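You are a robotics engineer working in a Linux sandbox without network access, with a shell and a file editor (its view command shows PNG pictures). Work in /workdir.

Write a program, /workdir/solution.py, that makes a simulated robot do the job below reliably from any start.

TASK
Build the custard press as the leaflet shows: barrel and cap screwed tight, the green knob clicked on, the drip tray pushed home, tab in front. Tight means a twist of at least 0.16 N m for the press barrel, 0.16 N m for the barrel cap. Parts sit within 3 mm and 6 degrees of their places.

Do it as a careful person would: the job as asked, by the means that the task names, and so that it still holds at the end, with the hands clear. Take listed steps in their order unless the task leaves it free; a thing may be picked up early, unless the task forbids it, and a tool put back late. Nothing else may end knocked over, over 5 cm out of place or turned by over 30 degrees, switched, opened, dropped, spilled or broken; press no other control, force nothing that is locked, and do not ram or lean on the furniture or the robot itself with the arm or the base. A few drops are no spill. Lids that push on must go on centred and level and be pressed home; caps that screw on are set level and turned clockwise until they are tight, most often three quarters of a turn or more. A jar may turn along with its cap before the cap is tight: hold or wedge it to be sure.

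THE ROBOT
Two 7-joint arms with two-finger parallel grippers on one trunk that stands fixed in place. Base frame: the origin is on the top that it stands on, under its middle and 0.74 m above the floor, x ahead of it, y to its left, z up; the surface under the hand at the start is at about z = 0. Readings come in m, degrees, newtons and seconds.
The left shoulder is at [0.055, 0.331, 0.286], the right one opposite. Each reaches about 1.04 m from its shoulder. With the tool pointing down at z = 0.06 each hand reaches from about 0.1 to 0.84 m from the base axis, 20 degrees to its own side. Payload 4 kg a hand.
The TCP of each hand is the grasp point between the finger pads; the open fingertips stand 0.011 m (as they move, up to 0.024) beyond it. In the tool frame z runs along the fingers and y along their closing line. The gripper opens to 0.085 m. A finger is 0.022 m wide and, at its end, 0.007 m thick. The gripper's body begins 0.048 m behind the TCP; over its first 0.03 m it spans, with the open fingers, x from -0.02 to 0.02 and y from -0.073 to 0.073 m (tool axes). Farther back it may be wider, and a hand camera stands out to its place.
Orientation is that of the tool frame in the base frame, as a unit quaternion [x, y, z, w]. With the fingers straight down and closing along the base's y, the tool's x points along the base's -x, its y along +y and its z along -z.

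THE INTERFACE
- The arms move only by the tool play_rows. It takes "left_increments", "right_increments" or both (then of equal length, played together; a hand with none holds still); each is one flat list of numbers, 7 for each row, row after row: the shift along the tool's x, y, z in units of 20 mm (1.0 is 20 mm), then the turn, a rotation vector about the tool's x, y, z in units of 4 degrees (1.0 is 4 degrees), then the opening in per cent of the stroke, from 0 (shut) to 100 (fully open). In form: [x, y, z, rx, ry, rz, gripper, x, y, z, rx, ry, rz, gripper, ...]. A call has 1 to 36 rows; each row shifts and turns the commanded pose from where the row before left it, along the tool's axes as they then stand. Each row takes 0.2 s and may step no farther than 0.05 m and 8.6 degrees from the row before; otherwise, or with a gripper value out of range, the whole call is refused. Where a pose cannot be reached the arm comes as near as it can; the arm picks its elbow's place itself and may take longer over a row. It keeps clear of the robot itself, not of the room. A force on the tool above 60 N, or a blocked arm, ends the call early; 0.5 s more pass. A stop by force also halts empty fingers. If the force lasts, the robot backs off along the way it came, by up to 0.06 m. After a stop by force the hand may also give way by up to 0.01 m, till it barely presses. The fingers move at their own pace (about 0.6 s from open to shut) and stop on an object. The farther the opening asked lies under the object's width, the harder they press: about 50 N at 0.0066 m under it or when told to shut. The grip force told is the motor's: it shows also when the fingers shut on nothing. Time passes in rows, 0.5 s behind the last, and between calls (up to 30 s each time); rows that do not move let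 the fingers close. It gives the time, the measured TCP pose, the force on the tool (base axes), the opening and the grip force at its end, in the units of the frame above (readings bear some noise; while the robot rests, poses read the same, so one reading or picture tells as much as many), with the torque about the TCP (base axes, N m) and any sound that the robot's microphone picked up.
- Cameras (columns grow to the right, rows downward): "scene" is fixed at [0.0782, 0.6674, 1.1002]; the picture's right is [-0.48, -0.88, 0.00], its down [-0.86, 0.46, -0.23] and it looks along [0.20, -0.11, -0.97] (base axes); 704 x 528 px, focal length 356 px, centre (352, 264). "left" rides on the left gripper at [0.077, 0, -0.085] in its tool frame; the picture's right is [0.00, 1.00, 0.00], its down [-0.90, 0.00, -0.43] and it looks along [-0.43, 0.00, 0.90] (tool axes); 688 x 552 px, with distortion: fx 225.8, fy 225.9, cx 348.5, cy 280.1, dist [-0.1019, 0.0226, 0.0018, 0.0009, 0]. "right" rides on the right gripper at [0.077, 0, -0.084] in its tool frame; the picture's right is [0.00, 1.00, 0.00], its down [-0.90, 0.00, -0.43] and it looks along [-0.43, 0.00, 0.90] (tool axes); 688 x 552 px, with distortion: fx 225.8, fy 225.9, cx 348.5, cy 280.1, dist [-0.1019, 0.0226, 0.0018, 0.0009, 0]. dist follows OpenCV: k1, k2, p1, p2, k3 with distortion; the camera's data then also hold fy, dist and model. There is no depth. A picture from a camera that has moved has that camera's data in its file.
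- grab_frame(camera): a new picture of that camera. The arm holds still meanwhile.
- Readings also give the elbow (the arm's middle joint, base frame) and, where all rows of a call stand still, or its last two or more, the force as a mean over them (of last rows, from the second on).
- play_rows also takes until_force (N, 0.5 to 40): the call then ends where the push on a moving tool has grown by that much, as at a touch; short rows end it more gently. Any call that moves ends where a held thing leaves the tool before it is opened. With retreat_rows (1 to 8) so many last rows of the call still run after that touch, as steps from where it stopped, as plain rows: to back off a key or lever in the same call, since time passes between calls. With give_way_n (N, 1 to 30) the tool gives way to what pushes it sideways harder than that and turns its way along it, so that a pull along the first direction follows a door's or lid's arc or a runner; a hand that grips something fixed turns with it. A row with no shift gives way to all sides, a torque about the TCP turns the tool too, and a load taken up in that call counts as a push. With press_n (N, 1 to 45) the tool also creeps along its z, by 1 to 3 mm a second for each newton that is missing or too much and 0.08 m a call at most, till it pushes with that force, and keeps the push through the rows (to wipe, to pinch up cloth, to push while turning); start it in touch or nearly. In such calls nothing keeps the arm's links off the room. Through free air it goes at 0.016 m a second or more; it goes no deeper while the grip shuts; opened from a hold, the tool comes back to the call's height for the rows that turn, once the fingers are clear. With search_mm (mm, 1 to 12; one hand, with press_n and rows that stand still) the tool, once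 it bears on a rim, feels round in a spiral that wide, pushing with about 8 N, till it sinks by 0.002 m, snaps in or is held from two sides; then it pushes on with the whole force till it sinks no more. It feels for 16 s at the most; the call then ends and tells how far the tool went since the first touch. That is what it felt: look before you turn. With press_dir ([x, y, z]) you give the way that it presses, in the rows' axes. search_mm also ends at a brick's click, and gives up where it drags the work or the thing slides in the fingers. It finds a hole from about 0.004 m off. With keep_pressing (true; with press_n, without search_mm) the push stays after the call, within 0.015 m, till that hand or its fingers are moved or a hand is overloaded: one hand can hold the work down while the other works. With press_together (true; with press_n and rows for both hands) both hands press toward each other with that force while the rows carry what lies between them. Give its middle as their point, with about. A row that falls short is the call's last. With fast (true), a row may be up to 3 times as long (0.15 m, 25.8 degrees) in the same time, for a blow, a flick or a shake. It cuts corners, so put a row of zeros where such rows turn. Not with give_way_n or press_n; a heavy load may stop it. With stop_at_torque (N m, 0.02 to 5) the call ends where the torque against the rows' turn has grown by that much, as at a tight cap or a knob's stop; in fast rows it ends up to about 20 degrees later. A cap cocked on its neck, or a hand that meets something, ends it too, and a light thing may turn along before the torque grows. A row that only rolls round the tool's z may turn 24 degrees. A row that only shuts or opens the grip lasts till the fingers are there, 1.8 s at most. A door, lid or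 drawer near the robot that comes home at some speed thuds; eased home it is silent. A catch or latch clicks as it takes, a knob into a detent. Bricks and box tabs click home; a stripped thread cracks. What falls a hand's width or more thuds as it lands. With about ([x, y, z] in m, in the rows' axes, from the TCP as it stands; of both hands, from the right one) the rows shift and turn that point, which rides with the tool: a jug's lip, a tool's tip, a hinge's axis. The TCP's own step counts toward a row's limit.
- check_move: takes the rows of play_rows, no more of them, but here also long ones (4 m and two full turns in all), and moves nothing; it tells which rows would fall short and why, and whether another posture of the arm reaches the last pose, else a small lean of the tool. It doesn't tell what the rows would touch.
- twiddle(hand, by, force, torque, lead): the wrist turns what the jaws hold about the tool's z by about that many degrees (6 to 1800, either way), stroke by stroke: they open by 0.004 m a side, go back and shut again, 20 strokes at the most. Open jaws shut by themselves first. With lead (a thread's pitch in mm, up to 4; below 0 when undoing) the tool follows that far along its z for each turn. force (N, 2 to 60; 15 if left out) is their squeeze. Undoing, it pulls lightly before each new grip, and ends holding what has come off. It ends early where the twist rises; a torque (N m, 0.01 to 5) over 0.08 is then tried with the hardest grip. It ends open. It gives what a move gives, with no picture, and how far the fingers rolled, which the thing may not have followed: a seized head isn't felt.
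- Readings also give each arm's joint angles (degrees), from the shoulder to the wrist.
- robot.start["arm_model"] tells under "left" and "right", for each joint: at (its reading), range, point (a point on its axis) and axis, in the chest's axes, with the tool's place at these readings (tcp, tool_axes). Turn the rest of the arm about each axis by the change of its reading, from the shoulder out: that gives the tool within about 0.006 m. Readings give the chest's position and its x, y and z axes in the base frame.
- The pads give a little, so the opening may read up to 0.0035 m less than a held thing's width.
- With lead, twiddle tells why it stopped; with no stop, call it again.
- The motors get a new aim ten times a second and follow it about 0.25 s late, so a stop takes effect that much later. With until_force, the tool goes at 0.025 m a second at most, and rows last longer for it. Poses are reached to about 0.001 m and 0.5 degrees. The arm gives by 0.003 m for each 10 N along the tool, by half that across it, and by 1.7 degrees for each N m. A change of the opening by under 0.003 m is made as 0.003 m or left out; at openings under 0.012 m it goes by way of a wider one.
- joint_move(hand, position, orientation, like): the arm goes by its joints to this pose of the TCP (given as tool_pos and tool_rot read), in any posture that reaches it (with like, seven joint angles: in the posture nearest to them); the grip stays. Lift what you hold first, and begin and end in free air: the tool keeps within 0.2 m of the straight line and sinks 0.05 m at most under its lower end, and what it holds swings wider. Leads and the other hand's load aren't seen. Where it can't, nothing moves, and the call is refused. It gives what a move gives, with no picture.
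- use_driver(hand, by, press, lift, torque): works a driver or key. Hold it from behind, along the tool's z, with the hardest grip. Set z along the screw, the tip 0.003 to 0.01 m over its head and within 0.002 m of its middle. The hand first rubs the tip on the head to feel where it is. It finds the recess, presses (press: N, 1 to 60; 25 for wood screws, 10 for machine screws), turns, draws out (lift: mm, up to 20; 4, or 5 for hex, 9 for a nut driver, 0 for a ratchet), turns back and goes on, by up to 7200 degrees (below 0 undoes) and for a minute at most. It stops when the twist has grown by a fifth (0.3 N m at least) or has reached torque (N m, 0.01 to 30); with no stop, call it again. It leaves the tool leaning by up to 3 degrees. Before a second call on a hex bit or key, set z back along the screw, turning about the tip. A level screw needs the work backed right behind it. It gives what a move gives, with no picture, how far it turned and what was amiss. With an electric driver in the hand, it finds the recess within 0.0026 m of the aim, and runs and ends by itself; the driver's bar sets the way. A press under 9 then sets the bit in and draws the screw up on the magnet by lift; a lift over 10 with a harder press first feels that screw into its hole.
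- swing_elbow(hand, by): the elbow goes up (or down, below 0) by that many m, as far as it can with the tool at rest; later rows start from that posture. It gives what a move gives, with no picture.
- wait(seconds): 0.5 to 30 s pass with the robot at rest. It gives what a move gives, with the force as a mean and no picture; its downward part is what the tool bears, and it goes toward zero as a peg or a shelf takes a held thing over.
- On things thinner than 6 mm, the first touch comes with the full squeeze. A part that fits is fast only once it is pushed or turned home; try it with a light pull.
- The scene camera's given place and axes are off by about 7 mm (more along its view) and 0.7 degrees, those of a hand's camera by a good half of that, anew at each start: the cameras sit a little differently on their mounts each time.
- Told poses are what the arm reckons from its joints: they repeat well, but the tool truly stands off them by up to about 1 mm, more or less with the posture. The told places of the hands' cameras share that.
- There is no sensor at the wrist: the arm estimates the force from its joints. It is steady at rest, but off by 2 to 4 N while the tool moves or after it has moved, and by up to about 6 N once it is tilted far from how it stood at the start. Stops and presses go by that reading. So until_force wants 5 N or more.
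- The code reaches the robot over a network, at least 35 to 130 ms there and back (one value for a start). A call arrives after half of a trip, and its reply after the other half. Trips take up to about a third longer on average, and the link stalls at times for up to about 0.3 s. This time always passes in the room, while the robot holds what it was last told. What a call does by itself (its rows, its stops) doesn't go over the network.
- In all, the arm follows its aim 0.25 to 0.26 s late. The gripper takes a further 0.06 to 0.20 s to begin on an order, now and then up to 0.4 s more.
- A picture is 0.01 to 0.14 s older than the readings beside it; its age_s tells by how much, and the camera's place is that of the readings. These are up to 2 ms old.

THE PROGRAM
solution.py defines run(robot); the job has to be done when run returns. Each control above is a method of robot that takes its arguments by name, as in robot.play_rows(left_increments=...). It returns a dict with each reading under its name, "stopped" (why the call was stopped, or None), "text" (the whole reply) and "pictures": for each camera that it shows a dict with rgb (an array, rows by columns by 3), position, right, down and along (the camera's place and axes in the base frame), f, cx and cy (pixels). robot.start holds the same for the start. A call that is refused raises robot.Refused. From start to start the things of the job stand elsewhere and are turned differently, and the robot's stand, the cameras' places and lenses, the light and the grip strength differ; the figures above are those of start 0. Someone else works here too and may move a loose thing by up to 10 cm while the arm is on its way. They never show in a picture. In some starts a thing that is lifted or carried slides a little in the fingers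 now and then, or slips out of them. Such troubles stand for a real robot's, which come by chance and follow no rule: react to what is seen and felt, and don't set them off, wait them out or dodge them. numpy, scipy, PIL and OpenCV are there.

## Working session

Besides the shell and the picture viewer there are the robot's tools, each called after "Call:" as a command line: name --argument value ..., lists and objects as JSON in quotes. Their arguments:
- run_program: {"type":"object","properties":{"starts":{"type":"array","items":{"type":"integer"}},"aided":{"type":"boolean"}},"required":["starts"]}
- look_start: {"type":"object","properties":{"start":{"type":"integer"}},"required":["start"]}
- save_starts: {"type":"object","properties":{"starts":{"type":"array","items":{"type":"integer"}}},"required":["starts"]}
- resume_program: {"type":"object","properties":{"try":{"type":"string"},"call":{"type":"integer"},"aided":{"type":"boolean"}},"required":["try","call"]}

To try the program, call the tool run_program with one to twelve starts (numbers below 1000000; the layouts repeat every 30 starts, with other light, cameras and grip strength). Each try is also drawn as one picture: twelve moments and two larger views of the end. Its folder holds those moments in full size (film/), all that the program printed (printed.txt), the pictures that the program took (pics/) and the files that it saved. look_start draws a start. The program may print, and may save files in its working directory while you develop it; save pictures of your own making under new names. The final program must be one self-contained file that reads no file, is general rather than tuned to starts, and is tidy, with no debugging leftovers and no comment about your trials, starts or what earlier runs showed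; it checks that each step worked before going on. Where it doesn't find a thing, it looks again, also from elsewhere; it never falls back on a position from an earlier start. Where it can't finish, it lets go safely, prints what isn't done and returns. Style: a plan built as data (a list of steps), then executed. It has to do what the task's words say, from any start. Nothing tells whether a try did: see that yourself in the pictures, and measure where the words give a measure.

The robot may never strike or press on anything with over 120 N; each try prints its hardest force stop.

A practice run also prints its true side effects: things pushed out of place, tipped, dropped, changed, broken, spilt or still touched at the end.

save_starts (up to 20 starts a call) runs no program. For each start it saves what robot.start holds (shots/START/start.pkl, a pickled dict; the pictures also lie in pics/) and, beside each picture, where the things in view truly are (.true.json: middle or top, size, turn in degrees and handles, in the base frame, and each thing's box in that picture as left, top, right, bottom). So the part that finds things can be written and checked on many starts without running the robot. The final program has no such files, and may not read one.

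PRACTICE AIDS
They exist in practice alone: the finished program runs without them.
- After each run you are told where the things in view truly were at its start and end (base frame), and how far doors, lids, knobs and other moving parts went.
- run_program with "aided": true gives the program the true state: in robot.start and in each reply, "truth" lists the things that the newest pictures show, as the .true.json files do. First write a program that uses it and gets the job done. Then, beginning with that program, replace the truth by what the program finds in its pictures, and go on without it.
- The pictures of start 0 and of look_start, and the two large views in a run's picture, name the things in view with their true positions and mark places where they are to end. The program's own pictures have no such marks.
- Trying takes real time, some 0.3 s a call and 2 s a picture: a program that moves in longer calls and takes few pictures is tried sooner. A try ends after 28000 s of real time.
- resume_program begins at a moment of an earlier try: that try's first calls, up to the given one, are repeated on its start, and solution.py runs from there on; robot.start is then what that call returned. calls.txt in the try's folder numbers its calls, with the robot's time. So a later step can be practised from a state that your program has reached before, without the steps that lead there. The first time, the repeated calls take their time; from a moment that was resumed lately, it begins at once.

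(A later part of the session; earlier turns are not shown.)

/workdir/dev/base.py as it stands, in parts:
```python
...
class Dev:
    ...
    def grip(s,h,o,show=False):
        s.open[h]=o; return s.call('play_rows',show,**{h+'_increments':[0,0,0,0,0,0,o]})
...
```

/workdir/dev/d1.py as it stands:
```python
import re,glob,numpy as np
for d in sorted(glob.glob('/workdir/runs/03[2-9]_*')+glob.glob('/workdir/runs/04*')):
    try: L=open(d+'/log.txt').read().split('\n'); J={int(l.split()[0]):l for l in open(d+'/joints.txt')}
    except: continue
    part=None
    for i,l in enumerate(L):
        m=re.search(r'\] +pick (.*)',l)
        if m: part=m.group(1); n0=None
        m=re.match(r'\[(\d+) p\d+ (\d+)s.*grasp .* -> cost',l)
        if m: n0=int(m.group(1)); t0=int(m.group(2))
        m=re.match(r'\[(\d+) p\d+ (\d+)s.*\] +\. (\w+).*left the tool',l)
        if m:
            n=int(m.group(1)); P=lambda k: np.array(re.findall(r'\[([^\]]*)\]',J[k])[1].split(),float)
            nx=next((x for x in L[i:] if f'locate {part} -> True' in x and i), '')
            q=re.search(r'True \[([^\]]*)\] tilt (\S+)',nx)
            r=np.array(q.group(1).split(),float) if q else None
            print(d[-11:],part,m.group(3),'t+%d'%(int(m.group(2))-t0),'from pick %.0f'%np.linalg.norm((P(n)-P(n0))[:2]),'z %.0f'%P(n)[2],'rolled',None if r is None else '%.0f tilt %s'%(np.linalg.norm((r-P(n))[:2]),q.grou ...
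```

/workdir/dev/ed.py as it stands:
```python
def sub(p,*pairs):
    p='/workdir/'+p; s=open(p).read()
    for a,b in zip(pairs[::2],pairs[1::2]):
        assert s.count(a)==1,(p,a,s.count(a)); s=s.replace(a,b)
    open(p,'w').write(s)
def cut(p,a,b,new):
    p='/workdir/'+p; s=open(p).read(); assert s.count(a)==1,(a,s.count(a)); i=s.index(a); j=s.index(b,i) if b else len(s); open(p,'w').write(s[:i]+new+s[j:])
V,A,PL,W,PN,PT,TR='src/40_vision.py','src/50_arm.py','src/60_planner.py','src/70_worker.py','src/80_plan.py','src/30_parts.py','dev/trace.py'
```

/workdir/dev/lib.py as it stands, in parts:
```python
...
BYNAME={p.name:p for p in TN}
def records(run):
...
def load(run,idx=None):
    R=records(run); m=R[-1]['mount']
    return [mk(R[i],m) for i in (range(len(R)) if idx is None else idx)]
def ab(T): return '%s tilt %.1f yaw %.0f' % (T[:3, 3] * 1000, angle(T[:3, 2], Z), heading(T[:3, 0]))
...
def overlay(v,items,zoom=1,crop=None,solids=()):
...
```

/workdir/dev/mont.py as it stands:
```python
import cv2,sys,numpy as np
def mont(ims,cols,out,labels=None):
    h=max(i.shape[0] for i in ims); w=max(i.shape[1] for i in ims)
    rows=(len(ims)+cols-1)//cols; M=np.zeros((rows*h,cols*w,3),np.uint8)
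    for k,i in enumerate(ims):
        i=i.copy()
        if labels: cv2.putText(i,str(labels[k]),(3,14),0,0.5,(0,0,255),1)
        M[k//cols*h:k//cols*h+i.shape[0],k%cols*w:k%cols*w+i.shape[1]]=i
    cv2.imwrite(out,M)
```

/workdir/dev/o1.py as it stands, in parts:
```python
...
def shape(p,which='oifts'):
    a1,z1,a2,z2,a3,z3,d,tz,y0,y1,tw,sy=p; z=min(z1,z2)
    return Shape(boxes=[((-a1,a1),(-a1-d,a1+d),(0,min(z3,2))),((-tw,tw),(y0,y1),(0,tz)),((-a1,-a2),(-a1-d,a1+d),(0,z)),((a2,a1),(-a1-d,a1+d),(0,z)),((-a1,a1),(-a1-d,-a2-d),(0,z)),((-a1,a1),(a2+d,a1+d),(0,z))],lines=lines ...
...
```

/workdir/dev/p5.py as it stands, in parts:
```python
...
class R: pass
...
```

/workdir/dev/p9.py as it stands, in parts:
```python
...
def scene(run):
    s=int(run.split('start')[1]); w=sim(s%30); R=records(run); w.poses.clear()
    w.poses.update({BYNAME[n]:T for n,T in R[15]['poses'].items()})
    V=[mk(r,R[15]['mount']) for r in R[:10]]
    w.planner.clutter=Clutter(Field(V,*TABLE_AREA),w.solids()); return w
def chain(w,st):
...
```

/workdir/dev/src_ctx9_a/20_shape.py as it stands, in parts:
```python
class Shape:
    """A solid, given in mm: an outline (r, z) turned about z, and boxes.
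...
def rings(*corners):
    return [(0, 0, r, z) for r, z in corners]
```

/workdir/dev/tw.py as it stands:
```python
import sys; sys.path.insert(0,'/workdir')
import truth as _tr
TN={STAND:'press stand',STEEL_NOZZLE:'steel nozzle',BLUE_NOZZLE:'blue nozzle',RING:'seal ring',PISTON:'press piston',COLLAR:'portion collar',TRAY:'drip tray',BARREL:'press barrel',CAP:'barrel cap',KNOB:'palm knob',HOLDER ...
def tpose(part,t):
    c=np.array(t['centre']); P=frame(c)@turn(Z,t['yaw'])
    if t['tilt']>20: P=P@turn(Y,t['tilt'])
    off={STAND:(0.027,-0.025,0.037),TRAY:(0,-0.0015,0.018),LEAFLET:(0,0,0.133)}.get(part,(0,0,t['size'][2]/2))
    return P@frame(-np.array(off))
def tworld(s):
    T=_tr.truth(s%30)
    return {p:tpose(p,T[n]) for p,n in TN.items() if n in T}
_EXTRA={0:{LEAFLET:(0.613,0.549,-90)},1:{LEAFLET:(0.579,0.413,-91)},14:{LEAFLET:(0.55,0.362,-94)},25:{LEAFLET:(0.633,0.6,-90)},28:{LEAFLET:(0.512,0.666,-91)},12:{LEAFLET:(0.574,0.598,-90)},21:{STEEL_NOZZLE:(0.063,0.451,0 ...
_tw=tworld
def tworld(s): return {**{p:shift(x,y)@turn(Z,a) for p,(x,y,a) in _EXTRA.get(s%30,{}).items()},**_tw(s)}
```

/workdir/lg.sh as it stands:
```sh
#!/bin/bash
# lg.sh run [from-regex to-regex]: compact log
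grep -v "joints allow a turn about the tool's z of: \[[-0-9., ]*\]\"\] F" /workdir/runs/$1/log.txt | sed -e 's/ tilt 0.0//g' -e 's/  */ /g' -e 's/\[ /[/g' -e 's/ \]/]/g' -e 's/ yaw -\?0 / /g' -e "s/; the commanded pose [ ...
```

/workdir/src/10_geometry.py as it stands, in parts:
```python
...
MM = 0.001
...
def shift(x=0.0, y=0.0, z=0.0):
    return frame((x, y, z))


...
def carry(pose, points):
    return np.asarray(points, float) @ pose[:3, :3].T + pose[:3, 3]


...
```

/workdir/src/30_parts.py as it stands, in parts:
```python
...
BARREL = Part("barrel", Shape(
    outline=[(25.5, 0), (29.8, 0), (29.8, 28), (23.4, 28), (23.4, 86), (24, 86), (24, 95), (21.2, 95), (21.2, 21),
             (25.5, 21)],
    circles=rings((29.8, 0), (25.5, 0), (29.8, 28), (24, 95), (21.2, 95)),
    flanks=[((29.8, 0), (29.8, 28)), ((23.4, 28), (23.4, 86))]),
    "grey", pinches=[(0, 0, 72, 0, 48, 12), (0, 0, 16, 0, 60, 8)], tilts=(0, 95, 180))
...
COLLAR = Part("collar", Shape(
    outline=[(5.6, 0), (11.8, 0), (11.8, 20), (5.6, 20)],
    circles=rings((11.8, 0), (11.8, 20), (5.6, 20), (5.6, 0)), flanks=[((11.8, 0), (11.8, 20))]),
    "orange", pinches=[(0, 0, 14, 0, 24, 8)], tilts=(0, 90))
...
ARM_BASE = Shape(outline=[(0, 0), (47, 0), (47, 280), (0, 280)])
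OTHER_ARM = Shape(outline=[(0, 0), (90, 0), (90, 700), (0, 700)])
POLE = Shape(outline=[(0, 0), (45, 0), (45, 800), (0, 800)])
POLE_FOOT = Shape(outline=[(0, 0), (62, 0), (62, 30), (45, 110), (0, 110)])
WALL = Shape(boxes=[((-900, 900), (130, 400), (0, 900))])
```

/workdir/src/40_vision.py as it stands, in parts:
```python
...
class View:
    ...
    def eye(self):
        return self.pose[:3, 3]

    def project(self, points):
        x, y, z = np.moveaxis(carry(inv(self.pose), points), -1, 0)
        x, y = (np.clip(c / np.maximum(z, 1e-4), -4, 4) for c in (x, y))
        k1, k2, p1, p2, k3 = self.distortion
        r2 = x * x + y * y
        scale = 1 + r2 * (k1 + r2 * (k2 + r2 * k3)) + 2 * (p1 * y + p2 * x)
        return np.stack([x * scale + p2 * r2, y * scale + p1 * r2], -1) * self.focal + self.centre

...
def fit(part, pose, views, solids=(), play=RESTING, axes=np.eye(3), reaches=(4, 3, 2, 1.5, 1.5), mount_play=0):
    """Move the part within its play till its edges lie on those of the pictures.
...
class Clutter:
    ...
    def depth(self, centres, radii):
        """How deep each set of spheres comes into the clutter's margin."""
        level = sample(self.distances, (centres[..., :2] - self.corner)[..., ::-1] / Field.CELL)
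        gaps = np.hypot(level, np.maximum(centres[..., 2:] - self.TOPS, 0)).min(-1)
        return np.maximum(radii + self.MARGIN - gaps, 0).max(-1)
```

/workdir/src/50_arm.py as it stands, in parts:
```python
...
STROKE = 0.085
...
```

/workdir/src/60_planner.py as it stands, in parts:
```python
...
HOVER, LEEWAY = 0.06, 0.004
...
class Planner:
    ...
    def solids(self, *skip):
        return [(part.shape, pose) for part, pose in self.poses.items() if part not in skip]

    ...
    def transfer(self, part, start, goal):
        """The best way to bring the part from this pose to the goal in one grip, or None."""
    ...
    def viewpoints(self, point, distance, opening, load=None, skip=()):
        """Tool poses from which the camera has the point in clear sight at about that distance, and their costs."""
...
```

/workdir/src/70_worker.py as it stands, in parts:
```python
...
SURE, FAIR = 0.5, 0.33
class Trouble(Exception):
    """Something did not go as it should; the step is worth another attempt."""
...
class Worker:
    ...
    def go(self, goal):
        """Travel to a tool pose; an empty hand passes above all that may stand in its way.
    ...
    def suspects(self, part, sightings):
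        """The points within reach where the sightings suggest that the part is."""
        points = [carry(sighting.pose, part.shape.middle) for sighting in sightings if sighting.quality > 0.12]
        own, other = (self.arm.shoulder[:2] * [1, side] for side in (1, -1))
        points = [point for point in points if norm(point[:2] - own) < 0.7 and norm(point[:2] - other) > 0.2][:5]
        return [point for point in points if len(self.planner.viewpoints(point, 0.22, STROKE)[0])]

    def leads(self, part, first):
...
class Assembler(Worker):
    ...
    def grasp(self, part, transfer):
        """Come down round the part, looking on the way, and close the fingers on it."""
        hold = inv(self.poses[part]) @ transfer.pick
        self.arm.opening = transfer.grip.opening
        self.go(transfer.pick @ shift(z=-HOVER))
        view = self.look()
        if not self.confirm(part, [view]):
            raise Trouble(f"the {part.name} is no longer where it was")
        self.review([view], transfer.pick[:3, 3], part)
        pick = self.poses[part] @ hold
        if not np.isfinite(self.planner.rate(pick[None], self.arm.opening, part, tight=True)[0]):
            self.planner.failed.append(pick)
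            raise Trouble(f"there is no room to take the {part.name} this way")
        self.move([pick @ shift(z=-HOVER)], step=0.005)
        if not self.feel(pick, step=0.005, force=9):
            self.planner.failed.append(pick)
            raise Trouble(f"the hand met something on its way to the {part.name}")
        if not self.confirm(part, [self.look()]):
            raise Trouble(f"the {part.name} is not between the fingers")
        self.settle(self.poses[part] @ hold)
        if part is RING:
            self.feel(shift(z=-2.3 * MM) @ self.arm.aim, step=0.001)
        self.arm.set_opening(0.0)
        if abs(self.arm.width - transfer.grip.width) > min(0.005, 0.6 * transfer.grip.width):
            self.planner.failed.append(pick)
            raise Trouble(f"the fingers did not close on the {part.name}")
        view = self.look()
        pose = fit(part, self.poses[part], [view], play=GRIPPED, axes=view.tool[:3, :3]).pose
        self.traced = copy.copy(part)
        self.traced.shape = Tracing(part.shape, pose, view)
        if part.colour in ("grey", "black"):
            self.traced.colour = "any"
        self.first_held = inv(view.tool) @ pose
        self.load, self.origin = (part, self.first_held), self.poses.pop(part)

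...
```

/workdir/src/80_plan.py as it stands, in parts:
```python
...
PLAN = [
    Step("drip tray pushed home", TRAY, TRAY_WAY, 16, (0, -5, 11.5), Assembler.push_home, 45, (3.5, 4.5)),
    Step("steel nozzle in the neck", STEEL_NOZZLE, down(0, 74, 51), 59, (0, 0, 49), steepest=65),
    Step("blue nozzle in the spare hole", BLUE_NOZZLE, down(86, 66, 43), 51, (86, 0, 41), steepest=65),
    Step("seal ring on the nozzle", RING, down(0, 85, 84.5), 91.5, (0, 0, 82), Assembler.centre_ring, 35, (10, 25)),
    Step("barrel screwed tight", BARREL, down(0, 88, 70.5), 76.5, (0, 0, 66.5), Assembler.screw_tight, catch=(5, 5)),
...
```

View /workdir/v/a.png

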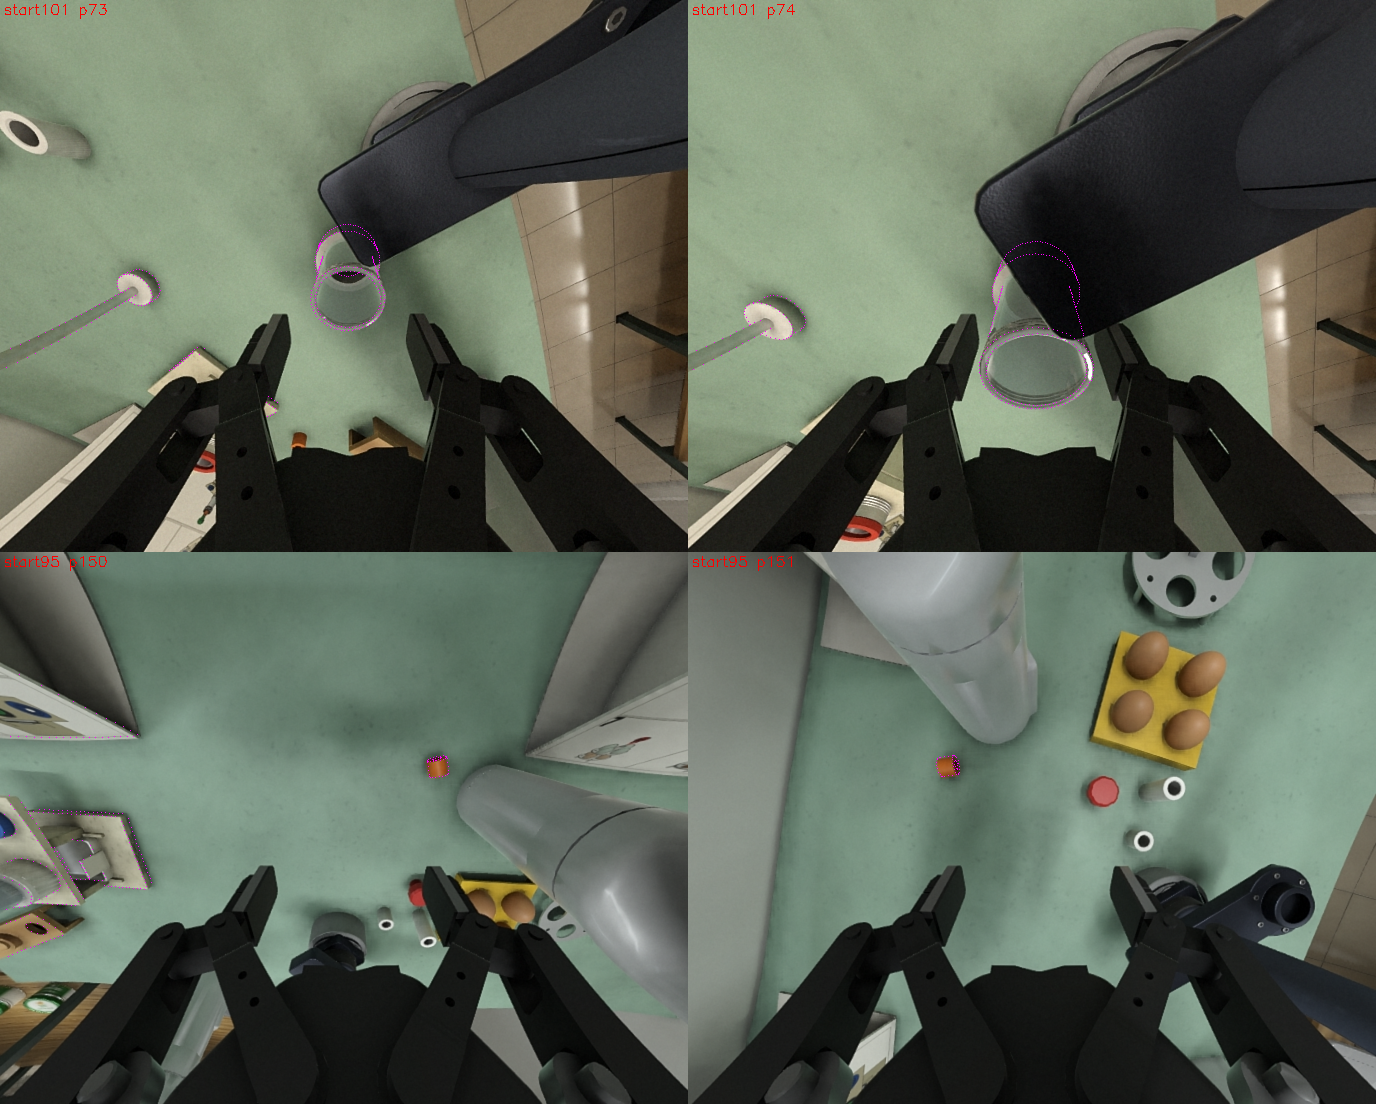

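```bash
cd /workdir && cat > dev/c4.py <<'E'
exec(open('/workdir/dev/lib.py').read())
from scipy.optimize import least_squares
a,b=load('037_start101',[72,73])
for pa,pb in [((318,187),(289,205)),((372,267),(387,340)),((463,85),(537,18))]:
    r=least_squares(lambda p: np.r_[a.project(p[None])[0]-pa,b.project(p[None])[0]-pb],[0.05,0,0.1]); print(r.x*1000,r.fun)
ims=[];labs=[]
for run,ps in [('037_start101',[6,7,8,71,72]),('037_start95',[6,7,151]),('036_start56',[17])]:
    for p,v in zip(ps,load(run,[p-1 for p in ps])):
        class P: shape=Shape(outline=POLE_FOOT.outline/MM,circles=rings((62,0),(62,30),(45,110)))
        c=v.project(np.array([[0,0,0.08]]))[0]
        im=overlay(v,[(P,np.eye(4))])
        ims.append(im[::1,::1]); labs.append(f'{run} {p}')
mont([cv2.resize(i,None,fx=.7,fy=.7,interpolation=cv2.INTER_AREA) for i in ims],3,'/workdir/v/a.png',labs)
E
python dev/c4.py; sed -i 's/n=int(m.group(1)); P=lambda k: np.array(re.findall(r.\\\[(\[^\\\]\]\*)\\\].,J\[k\])/&/' dev/d1.py; sed -i 's/,J\[k\])/,J[max(j for j in J if j<=k)])/' dev/d1.py; python dev/d1.py
```

```text
[ 71.8 -23.1 104.1] [ 0.3  0.5 -0.1 -0.2]
[ 68.9  26.7 105.7] [-0.5  0.1  0.3 -0.1]
[-31.1 -34.   57. ] [-2.3 -2.9  1.4  1.6]
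032_start62 barrel cap play_rows t+5 from pick 59 z 243 rolled 272 tilt 0.0
032_start66 knob play_rows t+4 from pick 60 z 179 rolled 104 tilt 180.0
032_start72 drip tray play_rows t+2 from pick 1 z 74 rolled 37 tilt 0.0
032_start72 steel nozzle play_rows t+4 from pick 58 z 107 rolled 20 tilt 58.0
032_start73 barrel play_rows t+4 from pick 66 z 163 rolled 65 tilt 0.0
032_start73 knob play_rows t+5 from pick 124 z 216 rolled 235 tilt 64.0
032_start83 piston play_rows t+4 from pick 19 z 257 rolled 67 tilt 98.0
034_start83 drip tray play_rows t+4 from pick 1 z 135 rolled 23 tilt 0.0
034_start83 piston joint_move t+6 from pick 17 z 274 rolled 51 tilt 98.0
035_start38 steel nozzle joint_move t+5 from pick 64 z 111 rolled 30 tilt 58.0
035_start40 collar play_rows t+15 from pick 17 z 40 rolled 58 tilt 0.0
035_start40 barrel joint_move t+6 from pick 34 z 140 rolled 66 tilt 95.0
035_start42 steel nozzle joint_move t+5 from pick 45 z 108 rolled 31 tilt 58.0
035_start43 steel nozzle play_rows t+3 from pick 0 z 96 rolled 14 tilt 58.0
035_start43 steel nozzle play_rows t+2 from pick 0 z 65 rolled 29 tilt 58.0
035_start45 steel nozzle joint_move t+5 from pick 181 z 146 rolled 153 tilt 58.0
035_start45 collar joint_move t+9 from pick 165 z 229 rolled 20 tilt 0.0
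035_start45 knob joint_move t+7 from pick 206 z 244 rolled 4 tilt 0.0
036_start50 barrel joint_move t+6 from pick 75 z 182 rolled 85 tilt 95.0
37_start101 drip tray joint_move t+7 from pick 5 z 136 rolled 41 tilt 0.0
037_start94 steel nozzle play_rows t+3 from pick 0 z 76 rolled 13 tilt 58.0
037_start94 knob joint_move t+6 from pick 66 z 173 rolled 94 tilt 180.0
037_start95 collar joint_move t+8 from pick 290 z 236 rolled 565 tilt 90.0
```

View /workdir/v/a.png

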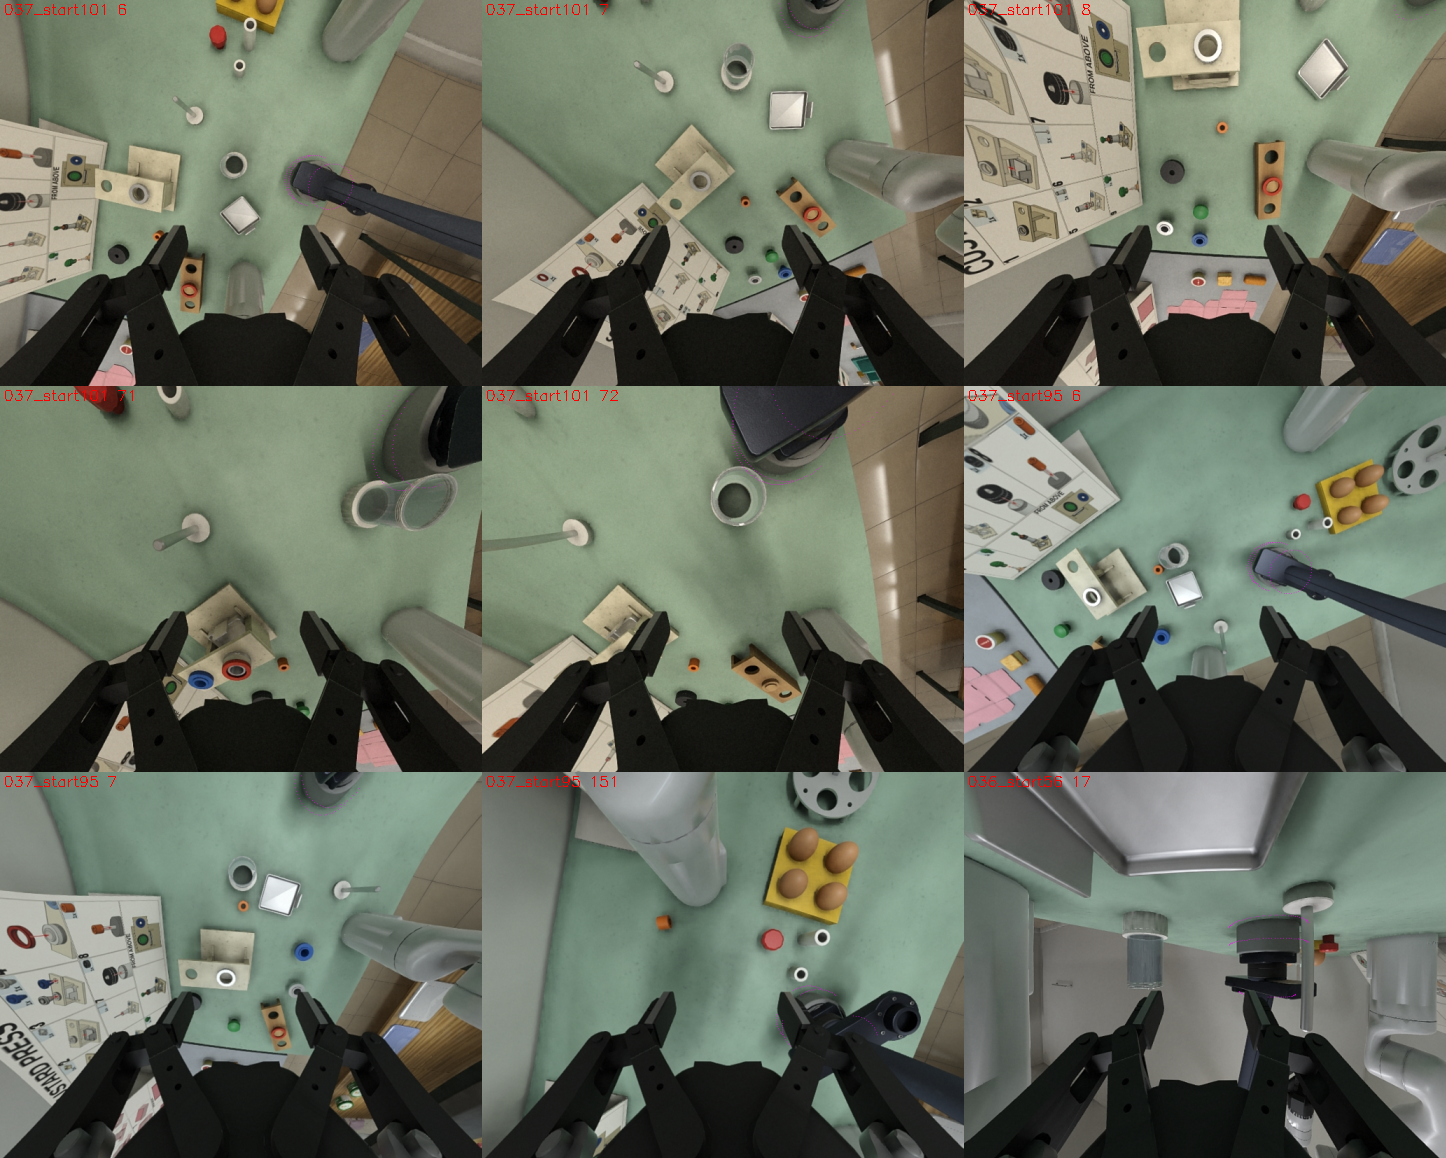

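```bash
cd /workdir && python - <<'E'
exec(open('dev/ed.py').read())
sub(PT,'''OTHER_ARM = Shape(outline=[(0, 0), (90, 0), (90, 700), (0, 700)])''','''OTHER_ARM = Shape(outline=[(0, 0), (52, 0), (60, 170), (90, 220), (90, 700), (0, 700)])''',
'''POLE_FOOT = Shape(outline=[(0, 0), (62, 0), (62, 30), (45, 110), (0, 110)])''','''POLE_FOOT = Shape(outline=[(0, 0), (60, 0), (60, 30), (45, 80), (0, 80)], boxes=[((-120, 72), (-28, 28), (75, 107))])''')
sub(W,'''        self.arm.opening = transfer.grip.opening
        self.go(transfer.pick @ shift(z=-HOVER))
''','''        self.arm.opening = transfer.grip.opening
        self.planner.failed.append(transfer.pick)
        self.go(transfer.pick @ shift(z=-HOVER))
''','''            self.planner.failed.append(pick)
            raise Trouble(f"there is no room to take''','''            raise Trouble(f"there is no room to take''',
'''            self.planner.failed.append(pick)
            raise Trouble(f"the hand met''','''            raise Trouble(f"the hand met''',
'''            self.planner.failed.append(pick)
            raise Trouble(f"the fingers did not close on the {part.name}")
''','''            raise Trouble(f"the fingers did not close on the {part.name}")
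        self.planner.failed.pop()
''','''        """Come down round the part, looking on the way, and close the fingers on it."""''',
'''        """Come down round the part, looking on the way, and close the fingers on it.

        The planner shuns the pose from then on, unless this works.
        """''',
'''        points = [carry(sighting.pose, part.shape.middle) for sighting in sightings if sighting.quality > 0.12]
        own, other = (self.arm.shoulder[:2] * [1, side] for side in (1, -1))
        points = [point for point in points if norm(point[:2] - own) < 0.7 and norm(point[:2] - other) > 0.2][:5]
        return [point for point in points if len(self.planner.viewpoints(point, 0.22, STROKE)[0])]
''','''        points = []
        for quality, pose, _ in sightings:
            point = carry(pose, part.shape.middle)
            own, other = (norm(point[:2] - self.arm.shoulder[:2] * [1, side]) for side in (1, -1))
            if quality >= SURE or quality > 0.12 and own < 0.7 and other > 0.2:
                points.append(point)
        return [point for point in points[:5] if len(self.planner.viewpoints(point, 0.22, STROKE)[0])]
''')
E
cat > dev/p10.py <<'E'
exec(open('/workdir/dev/p9.py').read().split("if __name__")[0])
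w=scene('037_start95'); R=records('037_start95'); w.poses.clear(); w.poses.update({BYNAME[n]:T for n,T in R[-1]['poses'].items()})
print(ab(w.poses[COLLAR])); pts=carry(w.poses[COLLAR],COLLAR.shape.skin)[None]; print(w.planner.clutter.depth(pts,np.zeros(pts.shape[1])))
print(chain(w,PLAN[7]))
for p in (73,74):
    v=load('037_start101',[p-1])[0]; w.poses.clear(); w.poses.update(v.poses); print(fit(BARREL,v.poses[BARREL],[v],w.solids(BARREL)).quality)
E
python dev/p10.py; grep -n "supported\|len(shape.boxes)" src/*.py; cat dev/p5.py | head -30
```

```text
src/30_parts.py:14:        self.round = not len(shape.boxes)
src/40_vision.py:279:def supported(part, pose, solids):
src/40_vision.py:283:    gaps = [shape.distance(carry(inv(place), lowest)).min() for shape, place in solids if len(shape.boxes)]
src/40_vision.py:370:            if supported(part, places[0], solids) and all(norm(spot - other) > 0.01 for other in spots):
exec(open('/workdir/dev/lib.py').read())
class R: pass
def sim(s):
    r=R(); r.start=_tr.start(s); w=Assembler(r); w.poses.update(tworld(s)); return w
if __name__=='__main__':
  for s in range(30):
    w=sim(s); out=[]
    for st in PLAN[:3]: w.poses[st.part]=w.place(st.seat)
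    st=PLAN[3]
    if HOLDER not in w.poses: w.poses[HOLDER]=shift(z=-0.043)@w.poses[RING]
    for name,pose in (('peg',w.poses[RING]),('top',w.poses[HOLDER]@shift(0.05,0,0.0352)),('table',w.poses[HOLDER]@shift(0.0,0.08,0))):
        t=w.planner.transfer(RING,pose,w.goal(st))
        if not t: out.append(name+' NONE'); continue
        deep=shift(z=-0.0023)@t.grip.pose
        c,_=w.planner.placing(RING,deep,0.011,w.goal(st),tight=True)
        out.append('%s %.1f g%.1f lean %.0f then %.1f'%(name,t.cost,t.grip.cost,angle(t.pick[:3,2],-Z),c))
    print(s,' | '.join(out),flush=True)Traceback (most recent call last):
  File "/workdir/dev/p10.py", line 1, in <module>
    exec(open('/workdir/dev/p9.py').read().split("if __name__")[0])
    ~~~~^^^^^^^^^^^^^^^^^^^^^^^^^^^^^^^^^^^^^^^^^^^^^^^^^^^^^^^^^^^
  File "<string>", line 1
    exec(open('/workdir/dev/p5.py').read().split("
                                                 ^
SyntaxError: unterminated string literal (detected at line 1)
```

```bash
cd /workdir && sed -i '1s/.*/exec(open("\/workdir\/dev\/p5.py").read().split("if __name__")[0]); exec(open("\/workdir\/dev\/p9.py").read().split("\\n",1)[1].split("if __name__")[0])/' dev/p10.py && python dev/p10.py
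```

```text
[ 137.3 -287.7   11.8] tilt 90.0 yaw -23
[0.]
(True, ['to t0 c11.1 l27 w24 3s', 'direct 1.5 l0/0'])
0.522133470566217
0.4571579440885823
```

```bash
cd /workdir && cat sum.sh; ./sum.sh $(ls runs | grep ^037 | grep -v -E "start(95|101)") | cut -c1-210 | head -90
```

```text
#!/bin/bash
# sum.sh run...: anomalies only
for r in "$@"; do echo "== $r"; ./lg.sh $r | grep -E "!!|check |locate .* False|confirm .* False|grasp .* cost|insert .* ->|press ->|search_mm|out of reach.*short by|joint_move|heard" | grep -vE "!! (assemble|pick|set_down|insert) " | sed -e 's/ MB [0-9]*//' -e 's/\[[0-9]* p\([0-9]*\) \([0-9]*\)s\]/p\1/' -e 's/ held \[.*//' -e 's/ F \[.*//' | awk '{printf "%s; ", $0} /check /{print ""}' | cut -c1-900; echo; done
== 037_start104
p21 grasp barrel cap -> cost 4.1 lean 45/45 w 58.0; p28 grasp barrel cap -> cost 3.0 lean 32/115 w 58.8; p37 grasp drip tray -> cost 3.3 lean 25/25 w 31.9; p44 grasp drip tray -> cost 1.1 lean 0/0 w 31.9; p47 i
p55 grasp steel nozzle -> cost 5.3 lean 24/35 w 46.4; p58 insert steel nozzle -> [0.2 -0. 51.5] tilt 0.5; p60 check steel nozzle q 0.81 [0.2 -0.6 49.] q 0.80 [0.3 -0.2 49.] tilt 0.8; 
p65 grasp blue nozzle -> cost 5.1 lean 15/15 w 46.8; p68 insert blue nozzle -> [85.6 0.2 43.7] tilt 0.3; p70 check blue nozzle q 0.75 [86. 0. 40.7] q 0.76 [85.9 -0.4 40.8] tilt 0.8; 
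p75 grasp seal ring -> cost 4.0 lean 12/12 w 10.8; p78 insert seal ring -> [0. 0. 84.3] tilt 0.1; p80 check seal ring q 0.66 [0. -0.5 81.8] q 0.71 [-0.1 -0.5 82.] tilt 1.6; 
p85 grasp barrel -> cost 6.6 lean 35/125 w 47.3; p92 grasp barrel -> cost 3.9 lean 22/75 w 47.3; p99 grasp barrel -> cost 0.0 lean 0/0 w 48.0; p102 insert barrel -> [-0.6 -0.2 71.4] tilt 0.4; p104 check barrel 
p109 grasp piston -> cost 3.1 lean 25/25 w 10.0; p112 insert piston -> [0.1 0.2 87.9] tilt 0.1; p114 check piston q 0.50 [0.2 0.4 89.6] q 0.53 [0.9 1.1 87.4] tilt 1.1; 
p119 grasp barrel cap -> cost 10.6 lean 45/135 w 58.8; p126 grasp barrel cap -> cost 5.7 lean 67/25 w 58.8; p129 insert barrel cap -> [0.4 -0.1 157.7] tilt 0.3; p132 grasp barrel cap -> cost 0.2 lean 0/0 w 56.9
p139 grasp collar -> cost 1.9 lean 0/0 w 23.6; p142 insert collar -> [0.3 0.1 169.2] tilt 0.3; p144 check collar q 0.65 [0.3 -0.8 169.9] q 0.64 [0.6 -0.8 169.9] tilt 1.5; 
p149 grasp knob -> cost 0.0 lean 0/0 w 41.5; p152 insert knob -> [-0.1 0.6 199.1] tilt 0.1; p152 press -> [-1. 0. 198.6] tilt 0.1; p152 . play_rows {'press_n': 34} ['heard: snap']; p152 press -> [-1.4 -0.1 197.

== 037_start108
p19 grasp barrel cap -> cost 3.7 lean 45/45 w 57.5; p26 grasp barrel cap -> cost 2.5 lean 45/135 w 58.0; p35 grasp drip tray -> cost 4.1 lean 25/25 w 3.9; p38 insert drip tray -> [-1.2 -73.6 12.] tilt 0.4; p41 
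p46 grasp steel nozzle -> cost 3.6 lean 33/25 w 46.5; p49 insert steel nozzle -> [-0.4 -0.2 50.6] tilt 0.2; p51 check steel nozzle q 0.78 [-0.3 -0.4 49.4] q 0.79 [-0.6 -1. 49.5] tilt 1.3; 
p56 grasp blue nozzle -> cost 1.8 lean 0/0 w 46.5; p59 insert blue nozzle -> [85.6 -0.5 42.7] tilt 0.3; p61 check blue nozzle q 0.78 [85.7 -0.6 41.] q 0.78 [85.2 -1.1 41.1] tilt 1.5; 
p66 grasp seal ring -> cost 4.0 lean 12/12 w 10.8; p69 insert seal ring -> [0.6 0.4 84.7] tilt 0.3; p71 check seal ring q 0.76 [0.3 -0.2 81.3] q 0.79 [0.2 -0.1 81.4] tilt 1.6; 
p74 confirm piston -> False q 0.13 moved [0. 0.]; p76 grasp barrel -> cost 0.2 lean 0/0 w 48.1; p79 insert barrel -> [0.3 0.5 72.4] tilt 0.3; p81 check barrel q 0.61 [-0. 0.1 65.9] q 0.61 [0.3 0.2 65.9] tilt 0.
p86 grasp piston -> cost 0.0 lean 0/0 w 9.9; p89 insert piston -> [0.4 0.3 88.2] tilt 0.2; p91 check piston q 0.57 [-0.2 0.2 86.2] q 0.60 [-0. -0.1 86.6] tilt 0.4; 
p96 grasp barrel cap -> cost 9.4 lean 45/135 w 58.0; p103 grasp barrel cap -> cost 4.3 lean 48/45 w 58.9; p110 grasp barrel cap -> cost 0.3 lean 0/0 w 58.9; p113 insert barrel cap -> [0.1 0.6 158.3] tilt 0.2; p
p120 grasp collar -> cost 4.6 lean 15/15 w 23.2; p123 insert collar -> [-0.1 -0.4 169.9] tilt 0.3; p125 check collar q 0.76 [-0.4 0.5 169.9] q 0.77 [-0.2 0.5 169.9] tilt 1.0; 
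p128 confirm knob -> False q 0.02 moved [0. 0.]; p128 !! grasp the knob is no longer where it was; p133 grasp knob -> cost 0.0 lean 0/0 w 42.1; p136 insert knob -> [0.3 0.5 200.1] tilt 0.1; p136 press -> [-0.3 

== 037_start111
p21 grasp drip tray -> cost 1.6 lean 15/15 w 32.0; p30 grasp drip tray -> cost 1.0 lean 0/0 w 32.0; p33 insert drip tray -> [-1.1 -74. 12.2] tilt 0.1; p36 check drip tray q 0.61 [1. -4.9 11.8] q 0.59 [0.9 -5.7 
p41 grasp steel nozzle -> cost 4.0 lean 35/35 w 46.8; p44 insert steel nozzle -> [-0.3 -0.5 55.2]; p44 press -> [-0.3 -0.9 49.3] tilt 0.4; p46 check steel nozzle q 0.80 [0.4 0.3 49.9] q 0.80 [0.1 0.3 49.9] tilt
p51 grasp blue nozzle -> cost 4.6 lean 35/35 w 46.0; p58 grasp blue nozzle -> cost 1.8 lean 0/0 w 46.4; p61 insert blue nozzle -> [86. 0.6 42.7] tilt 0.3; p63 check blue nozzle q 0.76 [85.3 0.4 41.2] q 0.76 [85
p68 grasp seal ring -> cost 4.0 lean 12/12 w 11.6; p71 insert seal ring -> [-0.2 0.3 84.8] tilt 0.2; p73 check seal ring q 0.85 [0.5 -0.2 82.] q 0.85 [0.5 -0.2 82.] tilt 0.7; 
p78 grasp barrel -> cost 0.0 lean 0/0 w 47.2; p81 insert barrel -> [0.4 -0.2 72.4] tilt 0.2; p83 check barrel q 0.65 [0.3 0.2 66.] q 0.65 [0.3 -0.1 66.] tilt 0.3; 
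p88 grasp piston -> cost 1.4 lean 5/5 w 10.0; p91 insert piston -> [0.9 -0.8 87.8] tilt 0.1; p93 check piston q 0.61 [0.5 -1.5 86.2] q 0.63 [0.3 -0.7 86.1] tilt 0.4; 
p98 grasp barrel cap -> cost 0.9 lean 0/0 w 58.8; p101 insert barrel cap -> [-0.6 0. 157.4] tilt 0.1; p103 check barrel cap q 0.77 [0.2 -0.7 151.9] q 0.78 [0.3 -0.7 151.8] tilt 0.7; 
p108 grasp collar -> cost 5.2 lean 25/25 w 24.0; p111 insert collar -> [-0.8 0.4 169.6] tilt 0.1; p113 check collar q 0.71 [0.2 -0.3 169.7] q 0.72 [0.1 -0.6 169.7] tilt 1.4; 
p118 grasp knob -> cost 0.0 lean 0/0 w 42.0; p121 insert knob -> [-0. -0.6 199.2] tilt 0.2; p121 . play_rows {'press_n': 20} ['heard: snap']; p121 press -> [0.2 -1.1 197.9]; p123 check knob q 0.76 [0.9 -0.8 198

== 037_start119
p17 !! grasp the hand met something on its way to the barrel cap; p22 grasp drip tray -> cost 3.3 lean 15/15 w 31.9; p29 grasp drip tray -> cost 1.7 lean 0/0 w 4.0; p32 insert drip tray -> [-1.4 -74.4 12.4] til
p37 confirm barrel cap -> False q 0.00 moved [0. 0.]; p40 grasp steel nozzle -> cost 2.7 lean 15/15 w 46.8; p43 insert steel nozzle -> [0.2 0.2 51.4] tilt 0.4; p45 check steel nozzle q 0.72 [0.1 0. 49.3] q 0.72
p50 grasp blue nozzle -> cost 3.1 lean 0/0 w 46.8; p53 insert blue nozzle -> [86.4 0.4 42.6] tilt 0.1; p55 check blue nozzle q 0.78 [85.9 -0.3 41.7] q 0.79 [85.9 -0.3 41.7] tilt 0.1; 
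p60 grasp seal ring -> cost 4.0 lean 12/12 w 10.7; p63 insert seal ring -> [0.2 0. 84.5] tilt 0.2; p65 check seal ring q 0.73 [0.2 -0.9 82.] q 0.71 [0.2 -0.7 82.] tilt 4.3; 
p70 grasp barrel -> cost 1.5 lean 5/5 w 47.7; p73 insert barrel -> [-0.2 1. 72.8] tilt 0.2; p76 grasp barrel -> cost 3.5 lean 0/0 w 48.1; p78 check barrel q 0.60 [0.1 0.7 65.] q 0.59 [0. 1. 65.] tilt 0.2; 
p83 grasp piston -> cost 0.7 lean 0/0 w 10.1; p86 insert piston -> [-0.6 0.1 88.1] tilt 0.1; p88 check piston q 0.67 [-0.3 0.3 87.6] q 0.67 [-0.5 0.3 87.4] tilt 0.2; 
p93 grasp barrel cap -> cost 1.1 lean 0/0 w 58.8; p96 . play_rows {'press_n': 8, 'search_mm': 4} ['the left tool went since the first touch: [-0.0001, -0.0002, 0.0]', 'stopped in row 5: it sank and bears again,
p103 grasp collar -> cost 2.4 lean 0/0 w 23.1; p106 insert collar -> [0.1 -0.2 169.3] tilt 0.1; p108 check collar q 0.70 [0.5 0.7 170.] q 0.73 [0.4 0.8 170.] tilt 0.9; 
p113 grasp knob -> cost 0.7 lean 0/0 w 42.0; p116 insert knob -> [-0. 0.3 199.4] tilt 0.3; p116 . play_rows {'press_n': 20} ['heard: snap']; p116 press -> [-0.1 0.4 198.2] tilt 0.4; p118 check knob q 0.63 [0.6 

== 037_start91
p17 confirm barrel cap -> False q 0.00 moved [0. 0.]; p17 !! grasp the barrel cap is no longer where it was; p22 grasp drip tray -> cost 6.7 lean 25/25 w 32.0; p29 grasp drip tray -> cost 4.4 lean 25/25 w 3.9; 
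p40 grasp steel nozzle -> cost 2.2 lean 5/5 w 46.8; p43 insert steel nozzle -> [-0.5 -0.1 50.9] tilt 0.1; p45 check steel nozzle q 0.71 [-0.4 -0.1 49.3] q 0.72 [0.1 0.1 49.3] tilt 1.1; 
p50 grasp blue nozzle -> cost 3.5 lean 5/5 w 46.4; p53 insert blue nozzle -> [86.8 -0.3 42.8] tilt 0.3; p55 check blue nozzle q 0.72 [87. -0.3 41.1] q 0.72 [86.5 -0.1 41.2] tilt 1.0; 
p57 confirm barrel cap -> False q 0.00 moved [0. 0.]; p60 grasp seal ring -> cost 4.0 lean 12/12 w 11.7; p63 insert seal ring -> [-0.1 0.7 84.4] tilt 0.2; p65 check seal ring q 0.82 [0.7 0.4 81.7] q 0.83 [0.7 0
p70 grasp barrel -> cost 2.2 lean 25/25 w 48.0; p73 insert barrel -> [0.7 -0.5 72.4]; p76 grasp barrel -> cost 0.0 lean 0/0 w 47.6; p78 check barrel q 0.56 [-0.1 -0. 64.6] q 0.56 [-0.1 0.1 64.7] tilt 0.2; 
p83 grasp piston -> cost 0.0 lean 0/0 w 10.1; p86 insert piston -> [0.1 -0.2 88.1] tilt 0.1; p88 check piston q 0.53 [0.4 0.5 87.3] q 0.53 [0.1 0.2 87.7] tilt 0.2; 
p93 grasp barrel cap -> cost 0.3 lean 0/0 w 58.1; p96 insert barrel cap -> [-0.5 -0.2 157.5]; p98 check barrel cap q 0.75 [0. 0. 151.4] q 0.76 [-0.1 0.1 151.4] tilt 0.6; 
p103 grasp collar -> cost 1.6 lean 0/0 w 23.0; p106 insert collar -> [-0.7 0.1 169.6] tilt 0.2; p108 check collar q 0.73 [0.1 0. 169.8] q 0.74 [0. -0.5 169.8] tilt 1.9; 
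p113 grasp knob -> cost 0.0 lean 0/0 w 42.1; p116 insert knob -> [0. 0.2 198.9] tilt 0.2; p116 . play_rows {'press_n': 20} ['heard: snap']; p116 press -> [0.5 -0.1 197.4] tilt 0.2; p118 check knob q 0.78 [0.2 0

== 037_start93
p19 grasp barrel cap -> cost 3.5 lean 45/45 w 57.2; p26 grasp barrel cap -> cost 2.5 lean 36/125 w 58.4; p35 grasp drip tray -> cost 2.1 lean 25/25 w 32.0; p38 insert drip tray -> [-0.7 -73.8 12.3] tilt 0.3; p4
p46 grasp steel nozzle -> cost 1.0 lean 0/0 w 46.4; p49 insert steel nozzle -> [-0.3 -0.1 50.8]; p51 check steel nozzle q 0.75 [-0.5 0.3 49.] q 0.75 [-0.4 0.3 49.] tilt 0.1; 
p56 grasp blue nozzle -> cost 3.4 lean 5/5 w 46.4; p59 insert blue nozzle -> [86.5 0.6 43.1] tilt 0.1; p61 check blue nozzle q 0.73 [86.3 0.7 40.6] q 0.73 [86.2 0.6 40.6] tilt 0.2; 
p66 grasp seal ring -> cost 4.0 lean 12/12 w 10.8; p69 insert seal ring -> [0.2 -0. 84.5] tilt 0.3; p71 check seal ring q 0.80 [-0.1 0.8 81.6] q 0.83 [-0.1 0.8 81.7] tilt 1.8; 
p76 grasp barrel -> cost 0.6 lean 0/0 w 47.6; p79 insert barrel -> [-0. -0.1 72.9] tilt 0.2; p81 check barrel q 0.60 [0.2 -0.2 65.3] q 0.63 [-0.2 0.2 65.4] tilt 0.6; 
p86 grasp piston -> cost 0.0 lean 0/0 w 10.0; p89 insert piston -> [0.1 -0.1 87.8] tilt 0.1; p91 check piston q 0.51 [-0. 0.1 88.3] q 0.51 [0.2 -0.1 89.3] tilt 0.4; 
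p96 grasp barrel cap -> cost 9.3 lean 45/135 w 58.0; p103 grasp barrel cap -> cost 4.3 lean 46/45 w 58.4; p110 grasp barrel cap -> cost 9.3 lean 45/135 w 58.0; p117 grasp barrel cap -> cost 4.1 lean 48/45 w 57.
p134 grasp collar -> cost 1.5 lean 0/0 w 24.1; p137 insert collar -> [0.9 0. 169.7] tilt 0.2; p139 check collar q 0.71 [0.7 -0.2 169.5] q 0.70 [0.9 0.1 169.7] tilt 1.4; 
p144 grasp knob -> cost 0.0 lean 0/0 w 41.2; p147 insert knob -> [0. 0.3 199.1] tilt 0.4; p147 . play_rows {'press_n': 20} ['heard: snap']; p147 press -> [0. 0.3 198.] tilt 0.4; p149 check knob q 0.84 [0.3 0.6 

== 037_start94
p19 grasp steel nozzle -> cost 1.6 lean 15/15 w 46.7; p24 grasp drip tray -> cost 6.4 lean 45/45 w 4.2; p27 insert drip tray -> [-0.8 -74.1 12.2] tilt 0.1; p30 check drip tray q 0.49 [-0.1 -4.8 11.4] q 0.51 [-0
p35 grasp steel nozzle -> cost 3.7 lean 34/25 w 46.4; p38 insert steel nozzle -> [0.6 -0.3 50.9] tilt 0.3; p40 check steel nozzle q 0.72 [0.4 -0.6 48.8] q 0.72 [0.3 -0.6 48.8] tilt 0.2; 
p45 grasp blue nozzle -> cost 1.8 lean 0/0 w 46.7; p48 insert blue nozzle -> [85.5 0.5 43.] tilt 0.1; p50 check blue nozzle q 0.67 [85.6 0.1 41.2] q 0.67 [85.8 0.3 41.2] tilt 0.6; 
p55 grasp seal ring -> cost 4.0 lean 12/12 w 12.2; p58 insert seal ring -> [0.2 -0.3 84.8] tilt 0.2; p60 check seal ring q 0.71 [-0. 0.6 81.9] q 0.72 [0. 0.7 81.9] tilt 1.1; 
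p63 confirm barrel -> False q 0.01 moved [0. 0.]; p63 !! grasp the barrel is no longer where it was; p68 grasp barrel -> cost 1.6 lean 15/15 w 47.9; p71 insert barrel -> [-0.5 -0.3 72.1] tilt 0.2; p74 grasp bar
p81 grasp piston -> cost 0.0 lean 0/0 w 9.9; p84 insert piston -> [-0.4 0.7 88.1] tilt 0.1; p86 check piston q 0.46 [-0.7 0.3 88.] q 0.48 [-0.1 0.8 86.4] tilt 0.6; 
p91 grasp barrel cap -> cost 0.3 lean 0/0 w 58.9; p94 insert barrel cap -> [0.3 0.3 157.4] tilt 0.1; p96 check barrel cap q 0.68 [-0.7 -0.4 152.4] q 0.72 [-0.3 -0.3 152.1] tilt 1.4; 
p101 grasp collar -> cost 1.5 lean 0/0 w 23.2; p104 insert collar -> [-0. -0.6 169.5] tilt 0.2; p106 check collar q 0.74 [0.2 -0.2 170.3] q 0.74 [-0.2 -0.4 170.] tilt 2.1; 
p111 grasp knob -> cost 0.0 lean 0/0 w 41.4; p112 . joint_move {} ['heard: thud', 'stopped: the held thing left the tool']; p117 grasp knob -> cost 14.7 lean 35/145 w 41.4; p118 !! REFUSED joint_move it found n

== 037_start97
p19 grasp barrel cap -> cost 4.0 lean 45/45 w 58.9; p26 grasp barrel cap -> cost 2.9 lean 18/105 w 58.2; p35 grasp drip tray -> cost 4.4 lean 35/35 w 32.0; p42 grasp drip tray -> cost 1.6 lean 15/15 w 32.0; p45
p53 grasp steel nozzle -> cost 4.0 lean 35/35 w 46.4; p56 insert steel nozzle -> [0.2 -0.4 51.1] tilt 0.2; p58 check steel nozzle q 0.78 [-0.4 0.2 49.5] q 0.78 [-0.2 0.3 49.5] tilt 0.5; 
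p63 grasp blue nozzle -> cost 1.8 lean 0/0 w 46.7; p66 insert blue nozzle -> [85.7 0. 43.1]; p68 check blue nozzle q 0.77 [85.8 0.1 40.2] q 0.77 [85.8 -0.2 40.2] tilt 0.5; 
p73 grasp seal ring -> cost 4.0 lean 12/12 w 11.5; p76 insert seal ring -> [0.4 -0.1 84.6] tilt 0.2; p78 check seal ring q 0.76 [0.4 0.5 81.7] q 0.78 [0.4 0.5 81.8] tilt 1.2; 
p83 grasp barrel -> cost 0.0 lean 0/0 w 46.7; p86 insert barrel -> [0.6 0.4 72.2] tilt 0.2; p88 check barrel q 0.58 [0.2 -0.2 66.6] q 0.58 [0. -0.3 66.7] tilt 0.1; 
p93 grasp piston -> cost 0.0 lean 0/0 w 9.9; p96 insert piston -> [-0.4 -0. 88.] tilt 0.1; p98 check piston q 0.52 [-0. -0.5 85.5] q 0.53 [-0.3 -1. 85.1] tilt 0.3; 
p103 grasp barrel cap -> cost 0.9 lean 0/0 w 57.9; p106 insert barrel cap -> [-0.1 -0.1 157.4] tilt 0.2; p108 check barrel cap q 0.73 [0.2 0.2 150.6] q 0.73 [0. 0.2 150.6] tilt 1.1; 
p113 grasp collar -> cost 4.6 lean 35/35 w 23.7; p120 grasp collar -> cost 1.5 lean 0/0 w 24.0; p123 insert collar -> [0.2 0.6 170.3] tilt 0.3; p125 check collar q 0.67 [-0.5 0. 168.3] q 0.69 [-0.5 -0.3 168.8] 
p130 grasp knob -> cost 0.0 lean 0/0 w 41.6; p133 insert knob -> [-0.1 0.3 199.3] tilt 0.2; p133 . play_rows {'press_n': 20} ['heard: snap']; p133 press -> [-0.3 0.5 198.] tilt 0.1; p135 check knob q 0.72 [-0.1

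== 037_start98
p19 grasp barrel cap -> cost 3.9 lean 45/45 w 58.9; p26 grasp barrel cap -> cost 3.0 lean 18/105 w 58.9; p33 confirm drip tray -> False q 0.27 moved [0. 0.]; p33 !! grasp the drip tray is no longer where it was
```

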